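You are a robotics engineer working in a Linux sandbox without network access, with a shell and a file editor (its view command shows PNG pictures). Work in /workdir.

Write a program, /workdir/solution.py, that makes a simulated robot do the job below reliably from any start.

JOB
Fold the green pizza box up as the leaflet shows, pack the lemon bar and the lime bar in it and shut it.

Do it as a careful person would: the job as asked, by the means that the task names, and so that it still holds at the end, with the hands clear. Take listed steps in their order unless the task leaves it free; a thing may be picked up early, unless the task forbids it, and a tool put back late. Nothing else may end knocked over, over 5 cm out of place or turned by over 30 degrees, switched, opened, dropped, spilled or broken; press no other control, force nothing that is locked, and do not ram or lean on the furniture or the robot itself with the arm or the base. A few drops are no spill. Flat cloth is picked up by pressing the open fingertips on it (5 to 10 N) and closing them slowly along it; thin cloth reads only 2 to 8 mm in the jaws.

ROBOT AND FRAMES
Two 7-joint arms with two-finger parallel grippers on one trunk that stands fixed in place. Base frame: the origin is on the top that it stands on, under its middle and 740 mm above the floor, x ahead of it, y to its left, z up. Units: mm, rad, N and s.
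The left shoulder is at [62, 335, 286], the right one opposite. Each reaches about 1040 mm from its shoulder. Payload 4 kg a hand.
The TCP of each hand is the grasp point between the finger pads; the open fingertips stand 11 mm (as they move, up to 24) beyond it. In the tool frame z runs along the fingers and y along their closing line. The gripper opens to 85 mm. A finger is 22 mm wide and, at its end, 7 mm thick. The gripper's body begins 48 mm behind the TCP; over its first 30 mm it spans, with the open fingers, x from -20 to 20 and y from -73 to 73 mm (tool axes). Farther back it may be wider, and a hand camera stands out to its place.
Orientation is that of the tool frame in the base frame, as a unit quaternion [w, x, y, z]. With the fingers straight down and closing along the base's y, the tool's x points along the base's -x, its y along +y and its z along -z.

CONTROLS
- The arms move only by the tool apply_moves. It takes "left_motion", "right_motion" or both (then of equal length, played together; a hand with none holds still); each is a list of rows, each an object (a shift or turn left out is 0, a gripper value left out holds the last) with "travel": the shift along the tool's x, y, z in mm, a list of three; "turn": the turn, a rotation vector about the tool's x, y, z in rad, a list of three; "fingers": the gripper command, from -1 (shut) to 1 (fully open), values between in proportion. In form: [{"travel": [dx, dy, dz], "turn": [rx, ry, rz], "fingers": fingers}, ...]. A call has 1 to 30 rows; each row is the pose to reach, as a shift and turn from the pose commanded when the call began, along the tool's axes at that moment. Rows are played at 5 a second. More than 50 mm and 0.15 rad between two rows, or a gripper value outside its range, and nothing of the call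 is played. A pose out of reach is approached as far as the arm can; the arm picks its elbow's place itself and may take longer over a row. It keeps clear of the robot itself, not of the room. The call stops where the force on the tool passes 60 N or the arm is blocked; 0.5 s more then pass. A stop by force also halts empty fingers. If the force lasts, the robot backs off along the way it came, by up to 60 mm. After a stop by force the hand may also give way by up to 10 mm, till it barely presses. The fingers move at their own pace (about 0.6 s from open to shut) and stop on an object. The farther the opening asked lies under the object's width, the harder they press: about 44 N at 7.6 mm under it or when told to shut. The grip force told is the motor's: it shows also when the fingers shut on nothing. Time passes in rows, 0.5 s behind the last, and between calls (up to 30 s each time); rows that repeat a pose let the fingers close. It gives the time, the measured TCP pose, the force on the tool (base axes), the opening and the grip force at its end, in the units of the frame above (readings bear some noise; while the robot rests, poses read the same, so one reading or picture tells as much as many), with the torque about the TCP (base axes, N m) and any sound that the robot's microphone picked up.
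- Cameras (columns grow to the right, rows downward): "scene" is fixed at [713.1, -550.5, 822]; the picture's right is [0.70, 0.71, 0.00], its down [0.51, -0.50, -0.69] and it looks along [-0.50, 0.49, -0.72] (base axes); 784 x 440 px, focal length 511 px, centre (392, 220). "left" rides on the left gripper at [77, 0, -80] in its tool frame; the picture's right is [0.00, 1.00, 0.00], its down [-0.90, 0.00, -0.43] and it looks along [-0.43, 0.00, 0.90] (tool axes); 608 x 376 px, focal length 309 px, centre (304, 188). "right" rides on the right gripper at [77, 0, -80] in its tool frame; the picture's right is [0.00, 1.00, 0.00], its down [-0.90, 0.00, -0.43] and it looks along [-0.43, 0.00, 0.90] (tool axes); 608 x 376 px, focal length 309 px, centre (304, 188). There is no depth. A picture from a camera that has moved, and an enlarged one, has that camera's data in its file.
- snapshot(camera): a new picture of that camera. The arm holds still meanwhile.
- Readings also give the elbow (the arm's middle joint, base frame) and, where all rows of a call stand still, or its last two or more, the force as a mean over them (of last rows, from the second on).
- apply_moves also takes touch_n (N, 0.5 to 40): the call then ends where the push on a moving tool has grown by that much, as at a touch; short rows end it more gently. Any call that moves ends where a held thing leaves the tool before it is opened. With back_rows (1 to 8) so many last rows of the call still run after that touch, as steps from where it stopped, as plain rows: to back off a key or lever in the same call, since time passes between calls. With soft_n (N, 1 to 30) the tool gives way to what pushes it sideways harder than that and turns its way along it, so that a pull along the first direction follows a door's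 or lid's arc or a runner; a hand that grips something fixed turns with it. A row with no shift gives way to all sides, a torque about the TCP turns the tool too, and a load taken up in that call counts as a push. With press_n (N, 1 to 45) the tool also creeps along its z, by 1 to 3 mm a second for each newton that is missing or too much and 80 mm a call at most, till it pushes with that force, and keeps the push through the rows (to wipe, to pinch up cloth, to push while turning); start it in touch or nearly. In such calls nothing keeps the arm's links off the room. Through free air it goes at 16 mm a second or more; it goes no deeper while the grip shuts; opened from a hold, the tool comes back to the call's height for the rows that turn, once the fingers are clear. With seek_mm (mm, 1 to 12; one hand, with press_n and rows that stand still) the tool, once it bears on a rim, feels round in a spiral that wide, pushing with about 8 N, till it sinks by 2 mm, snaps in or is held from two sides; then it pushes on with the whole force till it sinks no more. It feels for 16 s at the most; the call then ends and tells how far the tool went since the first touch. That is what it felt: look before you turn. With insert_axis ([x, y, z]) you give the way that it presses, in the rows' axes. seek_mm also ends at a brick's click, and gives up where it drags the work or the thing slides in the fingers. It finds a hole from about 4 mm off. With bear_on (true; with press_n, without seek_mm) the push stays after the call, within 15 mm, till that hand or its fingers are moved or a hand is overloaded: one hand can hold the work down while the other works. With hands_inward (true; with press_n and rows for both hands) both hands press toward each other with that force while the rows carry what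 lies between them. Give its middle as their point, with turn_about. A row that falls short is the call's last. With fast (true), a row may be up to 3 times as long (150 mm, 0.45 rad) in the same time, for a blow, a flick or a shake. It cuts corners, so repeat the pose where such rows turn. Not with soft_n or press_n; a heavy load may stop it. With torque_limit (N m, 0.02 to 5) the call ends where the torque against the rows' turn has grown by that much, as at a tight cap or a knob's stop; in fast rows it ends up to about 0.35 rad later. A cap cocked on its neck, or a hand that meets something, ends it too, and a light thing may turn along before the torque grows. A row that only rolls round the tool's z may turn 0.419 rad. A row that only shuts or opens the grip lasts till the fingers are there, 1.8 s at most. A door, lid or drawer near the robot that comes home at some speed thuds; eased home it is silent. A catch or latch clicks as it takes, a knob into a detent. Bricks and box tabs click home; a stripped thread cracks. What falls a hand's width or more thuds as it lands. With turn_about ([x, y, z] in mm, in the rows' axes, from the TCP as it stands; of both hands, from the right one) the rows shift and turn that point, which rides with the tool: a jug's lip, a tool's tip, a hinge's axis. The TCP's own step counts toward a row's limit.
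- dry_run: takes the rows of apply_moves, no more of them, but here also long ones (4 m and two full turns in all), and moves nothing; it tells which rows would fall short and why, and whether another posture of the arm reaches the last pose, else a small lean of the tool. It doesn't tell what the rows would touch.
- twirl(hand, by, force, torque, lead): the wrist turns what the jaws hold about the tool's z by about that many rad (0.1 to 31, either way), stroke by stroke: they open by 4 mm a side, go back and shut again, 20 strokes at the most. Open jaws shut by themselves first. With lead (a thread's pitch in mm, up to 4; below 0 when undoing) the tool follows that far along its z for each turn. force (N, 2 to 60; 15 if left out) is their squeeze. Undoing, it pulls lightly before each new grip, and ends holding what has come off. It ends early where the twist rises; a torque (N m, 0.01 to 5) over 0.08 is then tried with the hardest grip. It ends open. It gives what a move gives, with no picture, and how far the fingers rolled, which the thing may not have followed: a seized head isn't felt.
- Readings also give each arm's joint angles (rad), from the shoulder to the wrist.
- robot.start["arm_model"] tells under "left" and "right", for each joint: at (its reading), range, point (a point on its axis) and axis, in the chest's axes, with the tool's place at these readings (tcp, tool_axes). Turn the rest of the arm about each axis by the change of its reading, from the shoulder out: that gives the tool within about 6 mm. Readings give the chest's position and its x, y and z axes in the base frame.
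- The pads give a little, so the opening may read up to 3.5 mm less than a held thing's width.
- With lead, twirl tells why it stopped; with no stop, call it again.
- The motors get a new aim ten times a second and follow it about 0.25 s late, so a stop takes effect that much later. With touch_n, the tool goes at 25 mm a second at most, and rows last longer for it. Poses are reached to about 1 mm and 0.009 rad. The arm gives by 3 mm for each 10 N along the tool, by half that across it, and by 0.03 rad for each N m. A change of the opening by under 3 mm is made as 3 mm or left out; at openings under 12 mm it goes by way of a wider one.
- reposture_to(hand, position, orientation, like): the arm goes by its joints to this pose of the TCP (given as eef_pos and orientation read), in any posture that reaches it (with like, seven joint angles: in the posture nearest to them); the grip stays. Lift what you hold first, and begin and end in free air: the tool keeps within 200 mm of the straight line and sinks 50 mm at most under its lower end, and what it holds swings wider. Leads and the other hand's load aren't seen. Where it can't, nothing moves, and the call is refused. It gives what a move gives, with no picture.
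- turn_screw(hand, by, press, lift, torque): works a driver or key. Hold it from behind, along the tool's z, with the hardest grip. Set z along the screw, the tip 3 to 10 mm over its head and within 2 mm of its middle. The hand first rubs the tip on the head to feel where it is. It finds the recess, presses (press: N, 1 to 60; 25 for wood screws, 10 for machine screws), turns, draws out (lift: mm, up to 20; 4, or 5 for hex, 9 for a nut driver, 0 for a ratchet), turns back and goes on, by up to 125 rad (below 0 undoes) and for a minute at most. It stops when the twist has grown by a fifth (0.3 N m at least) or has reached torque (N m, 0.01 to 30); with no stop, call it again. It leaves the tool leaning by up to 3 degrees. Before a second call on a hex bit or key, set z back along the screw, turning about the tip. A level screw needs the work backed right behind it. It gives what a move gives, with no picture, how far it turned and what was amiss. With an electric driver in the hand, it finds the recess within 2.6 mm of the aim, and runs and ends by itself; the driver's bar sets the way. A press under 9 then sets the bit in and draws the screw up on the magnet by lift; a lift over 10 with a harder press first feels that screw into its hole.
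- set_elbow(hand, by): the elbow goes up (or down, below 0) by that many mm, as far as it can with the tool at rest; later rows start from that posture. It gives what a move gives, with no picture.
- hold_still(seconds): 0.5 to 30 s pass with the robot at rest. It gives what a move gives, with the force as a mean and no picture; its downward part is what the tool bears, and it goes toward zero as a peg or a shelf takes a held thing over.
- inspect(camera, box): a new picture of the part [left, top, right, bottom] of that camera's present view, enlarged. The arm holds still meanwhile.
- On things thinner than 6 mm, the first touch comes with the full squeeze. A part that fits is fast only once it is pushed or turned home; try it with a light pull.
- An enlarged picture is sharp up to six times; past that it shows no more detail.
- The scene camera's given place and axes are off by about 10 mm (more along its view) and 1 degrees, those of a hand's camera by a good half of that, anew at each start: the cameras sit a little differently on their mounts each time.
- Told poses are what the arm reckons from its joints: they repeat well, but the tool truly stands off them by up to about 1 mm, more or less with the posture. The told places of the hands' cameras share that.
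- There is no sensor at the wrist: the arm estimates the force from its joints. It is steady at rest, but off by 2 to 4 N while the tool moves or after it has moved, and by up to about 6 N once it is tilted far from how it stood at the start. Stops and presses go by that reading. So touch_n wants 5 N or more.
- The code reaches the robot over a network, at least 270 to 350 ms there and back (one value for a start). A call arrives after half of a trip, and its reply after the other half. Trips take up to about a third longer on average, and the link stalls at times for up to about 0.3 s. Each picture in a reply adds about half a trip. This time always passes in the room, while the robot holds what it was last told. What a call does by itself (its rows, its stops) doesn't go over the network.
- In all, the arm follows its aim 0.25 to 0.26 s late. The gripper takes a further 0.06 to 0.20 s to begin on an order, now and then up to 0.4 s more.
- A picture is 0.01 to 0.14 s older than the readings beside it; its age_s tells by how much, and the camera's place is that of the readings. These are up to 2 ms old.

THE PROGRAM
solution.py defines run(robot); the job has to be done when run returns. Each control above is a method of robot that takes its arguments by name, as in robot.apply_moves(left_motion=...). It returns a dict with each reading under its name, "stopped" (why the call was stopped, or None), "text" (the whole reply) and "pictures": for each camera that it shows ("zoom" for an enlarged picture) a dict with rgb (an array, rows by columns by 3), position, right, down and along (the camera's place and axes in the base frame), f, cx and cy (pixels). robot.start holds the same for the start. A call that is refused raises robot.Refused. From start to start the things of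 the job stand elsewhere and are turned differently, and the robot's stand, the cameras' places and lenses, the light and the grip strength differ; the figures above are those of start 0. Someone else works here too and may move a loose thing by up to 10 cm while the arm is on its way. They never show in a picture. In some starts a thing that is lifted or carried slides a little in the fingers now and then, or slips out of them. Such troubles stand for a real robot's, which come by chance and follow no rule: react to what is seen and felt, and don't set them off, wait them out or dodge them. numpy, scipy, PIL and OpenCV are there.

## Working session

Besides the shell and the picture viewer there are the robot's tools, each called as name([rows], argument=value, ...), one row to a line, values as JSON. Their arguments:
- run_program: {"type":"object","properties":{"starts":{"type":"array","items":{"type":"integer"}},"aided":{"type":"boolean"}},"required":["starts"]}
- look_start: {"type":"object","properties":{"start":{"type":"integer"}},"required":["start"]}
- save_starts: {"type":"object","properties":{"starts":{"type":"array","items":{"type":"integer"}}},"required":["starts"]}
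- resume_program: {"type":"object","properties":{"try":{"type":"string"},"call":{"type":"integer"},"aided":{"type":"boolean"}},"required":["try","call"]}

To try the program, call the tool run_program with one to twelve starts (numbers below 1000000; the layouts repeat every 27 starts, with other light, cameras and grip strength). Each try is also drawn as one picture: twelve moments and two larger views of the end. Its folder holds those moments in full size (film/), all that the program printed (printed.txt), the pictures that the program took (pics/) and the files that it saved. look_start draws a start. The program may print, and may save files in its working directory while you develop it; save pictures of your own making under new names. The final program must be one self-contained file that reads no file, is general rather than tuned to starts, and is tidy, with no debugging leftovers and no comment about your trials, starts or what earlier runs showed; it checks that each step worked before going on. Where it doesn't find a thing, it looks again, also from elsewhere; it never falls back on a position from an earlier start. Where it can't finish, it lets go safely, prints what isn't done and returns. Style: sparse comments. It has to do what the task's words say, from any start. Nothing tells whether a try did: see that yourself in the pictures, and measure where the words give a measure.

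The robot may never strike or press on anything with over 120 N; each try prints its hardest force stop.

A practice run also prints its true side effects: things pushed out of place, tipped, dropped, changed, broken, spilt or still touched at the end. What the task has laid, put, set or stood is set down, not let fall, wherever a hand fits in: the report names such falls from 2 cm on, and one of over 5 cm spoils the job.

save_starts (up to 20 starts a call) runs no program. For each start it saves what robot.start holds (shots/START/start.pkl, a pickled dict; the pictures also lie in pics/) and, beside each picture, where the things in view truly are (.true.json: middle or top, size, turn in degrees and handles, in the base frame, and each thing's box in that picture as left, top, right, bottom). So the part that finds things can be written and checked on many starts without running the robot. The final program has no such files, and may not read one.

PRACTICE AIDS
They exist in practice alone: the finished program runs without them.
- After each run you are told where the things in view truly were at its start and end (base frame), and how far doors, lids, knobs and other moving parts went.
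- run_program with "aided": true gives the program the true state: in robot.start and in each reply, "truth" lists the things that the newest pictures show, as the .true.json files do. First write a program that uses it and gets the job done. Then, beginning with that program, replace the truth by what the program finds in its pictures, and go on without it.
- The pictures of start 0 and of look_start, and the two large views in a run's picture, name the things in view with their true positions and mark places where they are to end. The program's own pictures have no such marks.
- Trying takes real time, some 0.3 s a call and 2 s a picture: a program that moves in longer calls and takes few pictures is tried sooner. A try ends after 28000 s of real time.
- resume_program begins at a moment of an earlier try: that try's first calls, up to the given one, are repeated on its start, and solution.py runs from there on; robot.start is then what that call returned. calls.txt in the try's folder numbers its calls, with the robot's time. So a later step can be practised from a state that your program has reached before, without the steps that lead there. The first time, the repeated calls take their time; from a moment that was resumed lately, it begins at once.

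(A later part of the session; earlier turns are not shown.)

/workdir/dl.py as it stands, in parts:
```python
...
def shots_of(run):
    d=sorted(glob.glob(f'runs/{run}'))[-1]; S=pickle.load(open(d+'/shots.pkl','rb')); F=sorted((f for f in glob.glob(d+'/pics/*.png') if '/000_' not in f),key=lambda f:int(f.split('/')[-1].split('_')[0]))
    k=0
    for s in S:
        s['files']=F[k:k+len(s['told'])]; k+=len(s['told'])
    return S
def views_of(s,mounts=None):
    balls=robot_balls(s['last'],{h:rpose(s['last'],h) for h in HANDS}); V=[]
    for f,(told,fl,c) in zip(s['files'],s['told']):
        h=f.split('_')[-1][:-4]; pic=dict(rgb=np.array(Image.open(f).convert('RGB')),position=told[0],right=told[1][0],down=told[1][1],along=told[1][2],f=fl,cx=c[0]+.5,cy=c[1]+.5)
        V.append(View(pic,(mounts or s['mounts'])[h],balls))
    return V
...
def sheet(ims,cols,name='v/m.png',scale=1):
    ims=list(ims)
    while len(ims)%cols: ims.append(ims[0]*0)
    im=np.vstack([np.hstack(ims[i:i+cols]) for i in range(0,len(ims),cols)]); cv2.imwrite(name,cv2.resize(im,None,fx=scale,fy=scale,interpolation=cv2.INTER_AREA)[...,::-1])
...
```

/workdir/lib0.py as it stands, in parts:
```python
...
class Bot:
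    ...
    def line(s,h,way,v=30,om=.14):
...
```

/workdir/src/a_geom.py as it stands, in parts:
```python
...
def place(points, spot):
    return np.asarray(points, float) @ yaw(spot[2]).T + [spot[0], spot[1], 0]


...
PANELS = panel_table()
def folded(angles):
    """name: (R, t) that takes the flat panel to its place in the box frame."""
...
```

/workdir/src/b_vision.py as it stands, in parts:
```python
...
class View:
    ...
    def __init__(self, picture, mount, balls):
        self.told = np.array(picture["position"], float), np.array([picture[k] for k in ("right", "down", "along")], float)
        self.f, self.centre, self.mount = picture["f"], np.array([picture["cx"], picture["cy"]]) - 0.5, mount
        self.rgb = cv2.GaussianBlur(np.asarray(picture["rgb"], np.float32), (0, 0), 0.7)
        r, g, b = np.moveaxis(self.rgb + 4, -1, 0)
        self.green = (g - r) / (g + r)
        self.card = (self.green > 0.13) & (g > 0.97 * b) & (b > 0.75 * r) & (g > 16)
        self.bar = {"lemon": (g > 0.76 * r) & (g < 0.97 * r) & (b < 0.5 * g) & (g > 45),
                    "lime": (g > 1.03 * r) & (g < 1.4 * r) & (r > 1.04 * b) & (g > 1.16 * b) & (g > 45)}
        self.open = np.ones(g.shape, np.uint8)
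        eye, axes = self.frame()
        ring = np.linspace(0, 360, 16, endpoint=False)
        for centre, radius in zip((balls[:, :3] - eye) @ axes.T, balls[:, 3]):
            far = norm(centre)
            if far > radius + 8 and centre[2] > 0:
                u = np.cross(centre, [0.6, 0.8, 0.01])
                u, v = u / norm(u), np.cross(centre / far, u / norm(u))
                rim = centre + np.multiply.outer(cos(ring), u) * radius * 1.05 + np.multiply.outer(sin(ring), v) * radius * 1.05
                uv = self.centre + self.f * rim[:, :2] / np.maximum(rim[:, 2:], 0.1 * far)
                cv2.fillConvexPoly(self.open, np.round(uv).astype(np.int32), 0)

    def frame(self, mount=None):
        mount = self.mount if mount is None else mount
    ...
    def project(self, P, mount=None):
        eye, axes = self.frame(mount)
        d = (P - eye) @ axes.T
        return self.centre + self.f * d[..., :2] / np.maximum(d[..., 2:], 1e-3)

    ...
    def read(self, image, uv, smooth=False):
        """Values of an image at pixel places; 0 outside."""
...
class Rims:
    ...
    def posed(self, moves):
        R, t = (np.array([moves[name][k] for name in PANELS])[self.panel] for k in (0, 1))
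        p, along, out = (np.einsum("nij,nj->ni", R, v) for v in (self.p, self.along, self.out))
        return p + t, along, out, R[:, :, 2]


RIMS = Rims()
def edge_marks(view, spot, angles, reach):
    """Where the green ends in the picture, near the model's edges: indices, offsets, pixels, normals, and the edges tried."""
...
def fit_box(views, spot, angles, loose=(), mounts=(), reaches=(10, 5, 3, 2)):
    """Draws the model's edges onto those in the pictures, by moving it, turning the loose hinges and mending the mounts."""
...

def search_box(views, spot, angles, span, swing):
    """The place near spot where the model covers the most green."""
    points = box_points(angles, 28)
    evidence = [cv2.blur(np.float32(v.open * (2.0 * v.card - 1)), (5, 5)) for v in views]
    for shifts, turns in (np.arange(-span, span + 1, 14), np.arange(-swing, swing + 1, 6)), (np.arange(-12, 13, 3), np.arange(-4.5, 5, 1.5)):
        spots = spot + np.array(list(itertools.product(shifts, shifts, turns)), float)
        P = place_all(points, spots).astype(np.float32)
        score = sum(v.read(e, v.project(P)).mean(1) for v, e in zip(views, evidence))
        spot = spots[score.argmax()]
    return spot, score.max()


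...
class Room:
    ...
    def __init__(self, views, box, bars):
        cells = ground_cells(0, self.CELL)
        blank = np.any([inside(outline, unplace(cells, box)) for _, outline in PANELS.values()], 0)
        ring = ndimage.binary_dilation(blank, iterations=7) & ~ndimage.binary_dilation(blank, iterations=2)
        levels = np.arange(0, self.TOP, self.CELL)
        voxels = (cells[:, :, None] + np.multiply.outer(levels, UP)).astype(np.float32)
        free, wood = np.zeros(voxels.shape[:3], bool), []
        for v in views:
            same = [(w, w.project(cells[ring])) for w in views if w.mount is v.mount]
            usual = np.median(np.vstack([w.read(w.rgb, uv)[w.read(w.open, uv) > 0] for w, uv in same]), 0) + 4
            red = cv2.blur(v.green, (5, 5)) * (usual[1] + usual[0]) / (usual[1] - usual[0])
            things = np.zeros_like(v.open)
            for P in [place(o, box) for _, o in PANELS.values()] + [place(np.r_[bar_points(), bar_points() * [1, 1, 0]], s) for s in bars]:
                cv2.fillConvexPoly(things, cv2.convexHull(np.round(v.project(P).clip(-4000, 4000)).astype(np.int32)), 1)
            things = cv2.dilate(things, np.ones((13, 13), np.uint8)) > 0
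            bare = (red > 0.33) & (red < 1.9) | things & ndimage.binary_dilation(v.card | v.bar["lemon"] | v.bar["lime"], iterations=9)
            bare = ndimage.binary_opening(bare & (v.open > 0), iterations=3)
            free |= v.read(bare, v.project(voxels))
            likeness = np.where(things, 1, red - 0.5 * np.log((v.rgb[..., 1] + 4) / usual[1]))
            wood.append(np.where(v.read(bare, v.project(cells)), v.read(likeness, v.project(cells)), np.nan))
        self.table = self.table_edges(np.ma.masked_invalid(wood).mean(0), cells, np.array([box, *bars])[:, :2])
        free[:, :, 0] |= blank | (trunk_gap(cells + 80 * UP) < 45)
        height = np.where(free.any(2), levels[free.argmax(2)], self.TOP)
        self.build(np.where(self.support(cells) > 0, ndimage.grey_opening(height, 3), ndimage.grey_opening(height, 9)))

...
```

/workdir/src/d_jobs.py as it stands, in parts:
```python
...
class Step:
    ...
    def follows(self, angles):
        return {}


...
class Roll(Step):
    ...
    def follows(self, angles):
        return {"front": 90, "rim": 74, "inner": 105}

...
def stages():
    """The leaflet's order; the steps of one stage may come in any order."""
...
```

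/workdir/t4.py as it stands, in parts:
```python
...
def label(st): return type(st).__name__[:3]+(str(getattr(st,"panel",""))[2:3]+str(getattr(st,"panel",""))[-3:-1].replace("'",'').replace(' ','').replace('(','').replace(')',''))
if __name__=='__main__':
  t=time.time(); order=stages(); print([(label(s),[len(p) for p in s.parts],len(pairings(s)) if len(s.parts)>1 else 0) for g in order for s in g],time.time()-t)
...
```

View /workdir/v/m.png

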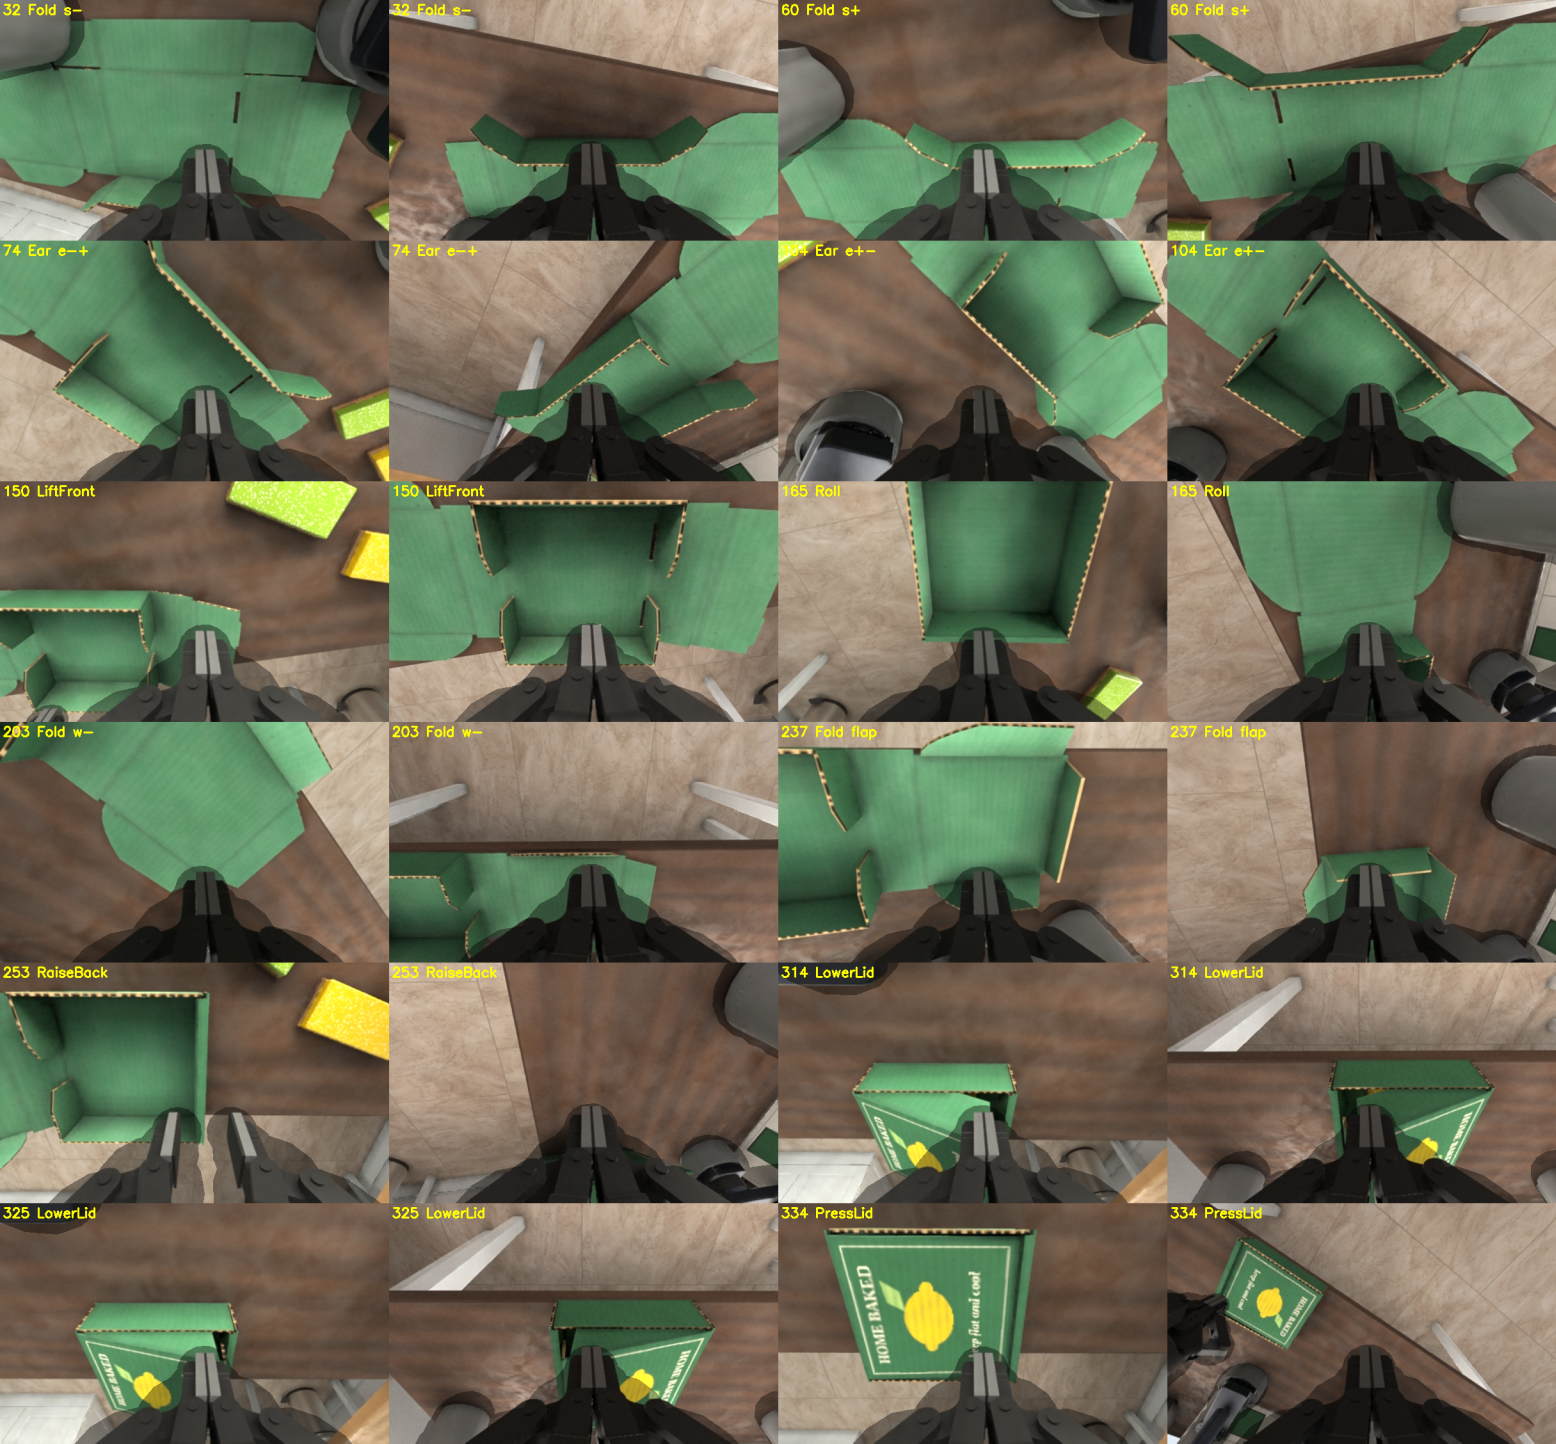

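```bash
cd /workdir && python3 - <<'EOF'
s=open('src/b_vision.py').read()
s=s.replace('''def search_box(views''','''def likeness(views, spot, angles):
    """How well the pictures bear out the model: its edges, and the green that it covers."""
    total = 0.0
    for v in views:
        found, *_, tried = edge_marks(v, spot, angles, 3)
        mask = np.zeros(v.open.shape, np.uint8)
        for name, (R, t) in folded(angles).items():
            cv2.fillPoly(mask, [np.round(v.project(place(PANELS[name][1] @ R.T + t, spot)).clip(-9e3, 9e3)).astype(np.int32)], 1)
        total += 1.5 * len(found) - 0.5 * len(tried) + v.greenness[mask > 0].sum() / 300
    return total


def search_hinges(views, spot, guesses, ranges):
    """The likeliest angles: from each guess, the hinges are swept in turn through their ranges."""
    results = []
    for angles in guesses:
        score = likeness(views, spot, angles)
        for name, (low, high) in ranges.items():
            trials = [{**angles, name: a} for a in np.arange(low, high, 4.0)]
            score, angles = max([(score + 2, angles)] + [(likeness(views, spot, trial), trial) for trial in trials], key=first)
        results.append((score, angles))
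    return max(results, key=first)[1]


def search_box(views''')
s=s.replace('''                cv2.fillConvexPoly(self.open, np.round(uv).astype(np.int32), 0)
''','''                cv2.fillConvexPoly(self.open, np.round(uv).astype(np.int32), 0)
        self.greenness = np.float32(self.open * (2.0 * self.card - 1))
''')
s=s.replace("evidence = [cv2.blur(np.float32(v.open * (2.0 * v.card - 1)), (5, 5)) for v in views]","evidence = [cv2.blur(v.greenness, (5, 5)) for v in views]")
s=s.replace("            likeness = np.where(things","            woodiness = np.where(things").replace("v.read(likeness, v.project(cells))","v.read(woodiness, v.project(cells))")
open('src/b_vision.py','w').write(s)
EOF
cat > t6.py <<'EOF'
exec(open('dl.py').read())
def short(k): return k if isinstance(k, str) else k[0][0] + ''.join('-+'[v > 0] for v in k[1:])
def label(st): return type(st).__name__ + (' ' + short(st.panel) if hasattr(st, 'panel') else '')
STEPS={label(st):st for g in stages() for st in g}
def fmt(a,keys): return ' '.join(f'{a.get(k,0):.0f}' for k in keys)
if __name__=='__main__':
  for run in sys.argv[1:]:
    S=shots_of(run); print(run)
    for s in S[4:]:
        if not s['step']: continue
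        st=STEPS[s['step']]; V=views_of(s); T=s['truth']; t=time.time(); before=s['angles']; guess={**before,**st.follows(before)}
        f=fit_box(V,s['spot'],guess,reaches=(14,8,4))
        a=search_hinges(V,f.spot,[guess,before][:1+(guess!=before)],st.watch)
        f=fit_box(V,f.spot,a,loose=st.watch,reaches=(6,4,3,2))
        print(f"{s['call']:4d}{s['step']:10s} moved{np.round(T['spot']-s['spot'])} err{np.round(f.spot-T['spot'],1)} sh{f.share:.2f} d{f.doubt:.1f} found[{fmt(a,st.watch)}] fit[{fmt(f.angles,st.watch)}] true[{fmt(T['angles'],st.watch)}] seen{[f.seen[k] for k in st.watch]} {time.time()-t:.1f}s".replace('. ',' ').replace('  ',' '))
EOF
python3 t6.py 067_start4 > o1.txt & python3 t6.py 067_start38 > o2.txt; wait; cat o1.txt o2.txt | head -c 7000
```

```text
067_start4
 32Fold s-  moved[-2 -2 0.] err[ 3.1 0.6 -0.6] sh0.34 d0.6 found[60 -0 0] fit[60 -0 0] true[92 -38 -38] seen[(0, 0), (0, 0), (0, 11)] 1.4s
 60Fold s+  moved[1 0 1.] err[-0.2 -0.6 0.1] sh0.26 d0.5 found[60 -12 -44] fit[60 -12 -44] true[91 -33 -33] seen[(0, 0), (0, 5), (0, 0)] 1.5s
 74Ear e-+  moved[ 1 -1 0.] err[-0.9 1.7 0.5] sh0.29 d0.7 found[84] fit[84] true[90] seen[(0, 21)] 1.0s
 89Ear e--  moved[0 0 0.] err[-0.3 -0.8 -0.2] sh0.23 d0.5 found[88] fit[89] true[91] seen[(4, 14)] 1.1s
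 104Ear e+-  moved[0 0 0.] err[-0.4 -3.9 0.2] sh0.22 d0.9 found[88] fit[88] true[89] seen[(6, 9)] 1.1s
 118Ear e++  moved[0 0 0.] err[-0  0.4 0.2] sh0.26 d0.5 found[88] fit[90] true[89] seen[(3, 14)] 1.1s
 150LiftFront moved[1 1 0.] err[ 2.7 0.5 -0.6] sh0.23 d0.6 found[20] fit[20] true[20] seen[(1, 20)] 0.5s
 165Roll    moved[0 0 0.] err[ 1.4 0.9 -0.7] sh0.25 d1.1 found[90 76 105] fit[89 76 105] true[90 72 107] seen[(0, 3), (0, 0), (0, 0)] 3.2s
 176Lock    moved[0 0 0.] err[ 1  1.4 -0.5] sh0.24 d0.9 found[] fit[] true[] seen[] 0.3s
 203Fold w-  moved[ 0 -1 0.] err[-0.5 -0.6 0.2] sh0.22 d0.9 found[56] fit[57] true[59] seen[(2, 14)] 0.8s
 221Fold w+  moved[2 0 0.] err[ 4.6 -1.1 -1.5] sh0.27 d0.7 found[64] fit[62] true[59] seen[(8, 17)] 0.8s
 237Fold flap moved[0 0 0.] err[ 0.1 -0.6 -0.4] sh0.28 d0.6 found[100] fit[100] true[102] seen[(11, 36)] 0.8s
 253RaiseBack moved[ 1 -1 0.] err[ 3.5 0.9 -0.1] sh0.55 d1.0 found[40] fit[38] true[90] seen[(3, 5)] 0.5s
 314LowerLid  moved[ 0 10 0.] err[-1.1 0.1 -0.3] sh0.27 d0.9 found[88 72] fit[90 72] true[39 66] seen[(1, 17), (0, 3)] 1.8s
 325LowerLid  moved[ 0 10 0.] err[-0.6 0.5 -0.1] sh0.30 d0.7 found[88 80] fit[91 80] true[90 75] seen[(6, 17), (0, 5)] 1.7s
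 334PressLid  moved[0 0 0.] err[ 0.6 0.9 -0.4] sh0.24 d1.0 found[90] fit[91] true[92] seen[(0, 2)] 1.0s
067_start38
 33Fold s-  moved[-1 -1 1.] err[-1.9 4 -0.4] sh0.26 d0.5 found[52 -60 -28] fit[52 -60 -29] true[92 -36 -37] seen[(0, 0), (0, 0), (1, 7)] 1.5s
 58Fold s+  moved[ 2 1 -1.] err[0 0.7 0 ] sh0.43 d0.5 found[92 -36 -32] fit[93 -35 -34] true[91 -35 -35] seen[(0, 0), (7, 9), (6, 20)] 1.5s
 72Ear e+-  moved[0 0 0.] err[0.6 0 0.1] sh0.37 d0.7 found[88] fit[90] true[89] seen[(5, 9)] 1.0s
 87Ear e--  moved[0 1 0.] err[0.2 0.6 0.3] sh0.32 d0.6 found[92] fit[92] true[91] seen[(5, 9)] 1.1s
 103Ear e++  moved[1 0 0.] err[-0.9 0.3 -0.1] sh0.25 d0.4 found[88] fit[89] true[89] seen[(5, 14)] 1.1s
 117Ear e-+  moved[ 0 -1 0.] err[0.7 1.2 0.1] sh0.22 d1.2 found[88] fit[88] true[90] seen[(0, 0)] 1.1s
 148LiftFront moved[1 1 0.] err[ 0.1 -1.1 -0 ] sh0.41 d0.5 found[4] fit[3] true[2] seen[(2, 20)] 0.5s
 162LiftFront moved[ 1 0 -1.] err[ 0.4 -0.2 0.2] sh0.35 d0.6 found[20] fit[21] true[20] seen[(4, 20)] 0.5s
 176Roll    moved[0 1 0.] err[-1.6 0  0.3] sh0.30 d0.8 found[92 16 92] fit[90 35 92] true[90 73 106] seen[(0, 2), (0, 0), (0, 4)] 3.3s
 186Lock    moved[0 0 0.] err[ 0.4 -0.4 0.3] sh0.25 d0.9 found[] fit[] true[] seen[] 0.3s
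 212Fold w-  moved[0 0 0.] err[-0.6 -0.8 0.3] sh0.42 d0.6 found[56] fit[57] true[61] seen[(10, 13)] 0.8s
 229Fold w+  moved[3 0 0.] err[-1.5 -0.7 -0.2] sh0.35 d0.6 found[60] fit[60] true[57] seen[(6, 16)] 0.8s
 245Fold flap moved[0 0 0.] err[ 0.3 -0.1 -0.3] sh0.34 d1.0 found[100] fit[99] true[101] seen[(15, 36)] 0.8s
 261RaiseBack moved[1 0 0.] err[0.8 2 0.3] sh0.46 d1.1 found[36] fit[36] true[90] seen[(2, 4)] 0.6s
 318LowerLid  moved[0 8 0.] err[-0.6 -1.1 -0 ] sh0.50 d0.6 found[90 58] fit[90 57] true[39 56] seen[(5, 16), (0, 2)] 1.9s
 329LowerLid  moved[ 1 10 1.] err[-0.7 -0.7 -0.1] sh0.47 d0.6 found[90 88] fit[91 93] true[89 75] seen[(3, 17), (0, 5)] 1.8s
 338PressLid  moved[0 0 0.] err[-0.1 0.3 -0.2] sh0.27 d0.7 found[90] fit[90] true[92] seen[(1, 2)] 1.0s
```

```bash
cd /workdir && cat > t7.py <<'EOF'
exec(open('dl.py').read())
S={s['call']:s for s in shots_of(sys.argv[1])}; ims=[]
for c,k in (map(int,a.split(':')) for a in sys.argv[2:]):
    s=S[c]; v=views_of(s)[k]; T=s['truth']; im=v.rgb.copy(); im*=min(3,105/im.mean()); im=cv2.resize(im.clip(0,255).astype('u1'),None,fx=2,fy=2,interpolation=cv2.INTER_CUBIC)
    i,shift,uv,nrm,tried=edge_marks(v,T['spot'],T['angles'],8); p=RIMS.posed(folded(T['angles']))[0]; px=lambda q:tuple(np.round((q+.5)*2).astype(int).tolist())
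    for q in v.project(place(p[np.setdiff1d(tried,i)],T['spot'])): cv2.circle(im,px(q),3,(0,0,255),-1)
    for q,m in zip(v.project(place(p[i]+shift,T['spot'])),uv): cv2.circle(im,px(q),2,(255,0,0),-1); cv2.line(im,px(q),px(m),(255,255,255),1); cv2.circle(im,px(m),1,(255,255,255),-1)
    ims.append(im[:640])
sheet(ims,1)
EOF
python3 t7.py 067_start4 32:1 74:0
```

```text
(no output)
```

View /workdir/v/m.png

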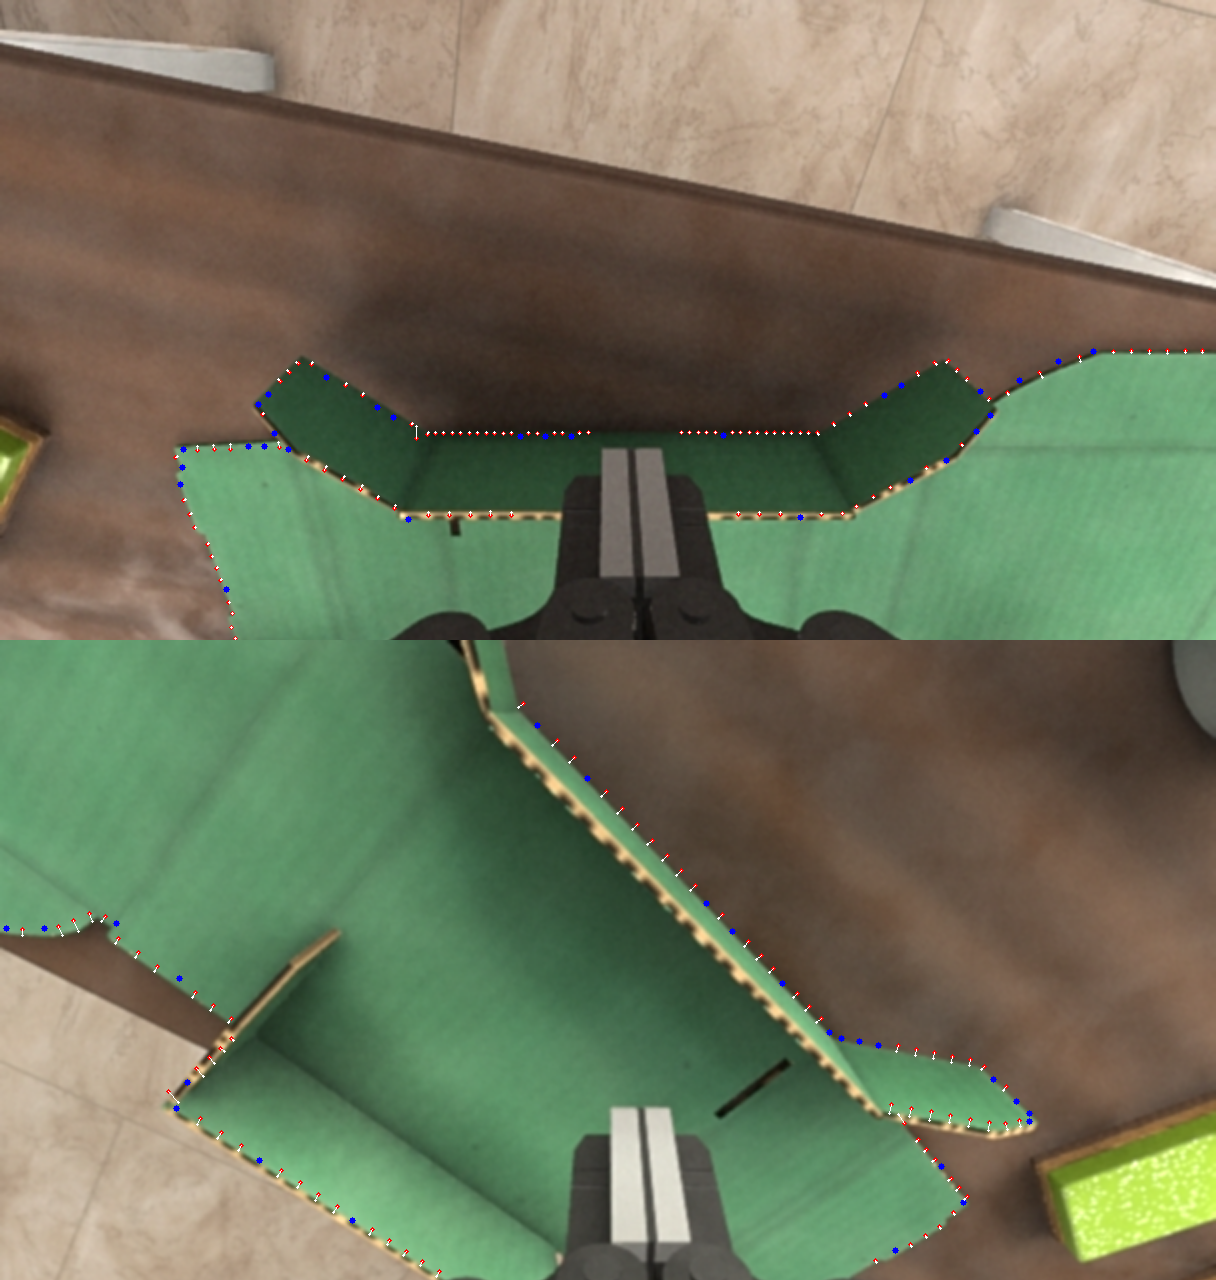

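```bash
cd /workdir; ls; wc -l src/*.py; cat mk.sh
```

```text
__pycache__
avg.npy
cal.pkl
dbg.py
dbg2.py
dbg3.py
dj.py
dl.py
dv.py
e1.py
e10.py
e11.py
e12.py
e13.py
e14.py
e15.py
e16.py
e17.py
e18.py
e19.py
e2.py
e20.py
e21.py
e22.py
e23.py
e24.py
e25.py
e26.py
e27.py
e28.py
e29.py
e3.py
e30.py
e31.py
e32.py
e33.py
e34.py
e35.py
e36.py
e37.py
e38.py
e39.py
e4.py
e40.py
e41.py
e42.py
e43.py
e44.py
e45.py
e5.py
e6.py
e7.py
e8.py
e9.py
fail18.pkl
fail50.pkl
lg.sh
lib0.py
lx.sh
mk.sh
mont.py
o1.txt
o2.txt
old_d_jobs.py.txt
pics
pv.py
pv2.py
rb.py
rect.py
rooms.pkl
runs
shots
solution.py
src
st.sh
start0
stub.py
sv.py
t1.py
t2.py
t3.py
t4.py
t5.py
t6.py
t7.py
t_aid.py
t_survey.py
v
x1.py
x2.py
x_base.py
  296 src/a_geom.py
  331 src/b_vision.py
  105 src/c_arms.py
  377 src/d_jobs.py
  152 src/e_plan.py
  242 src/f_pilot.py
  316 src/g_job.py
 1819 total
#!/bin/bash
cat src/[a-z]_*.py "$@" > solution.py; python3 -m py_compile solution.py && wc -l solution.py
```

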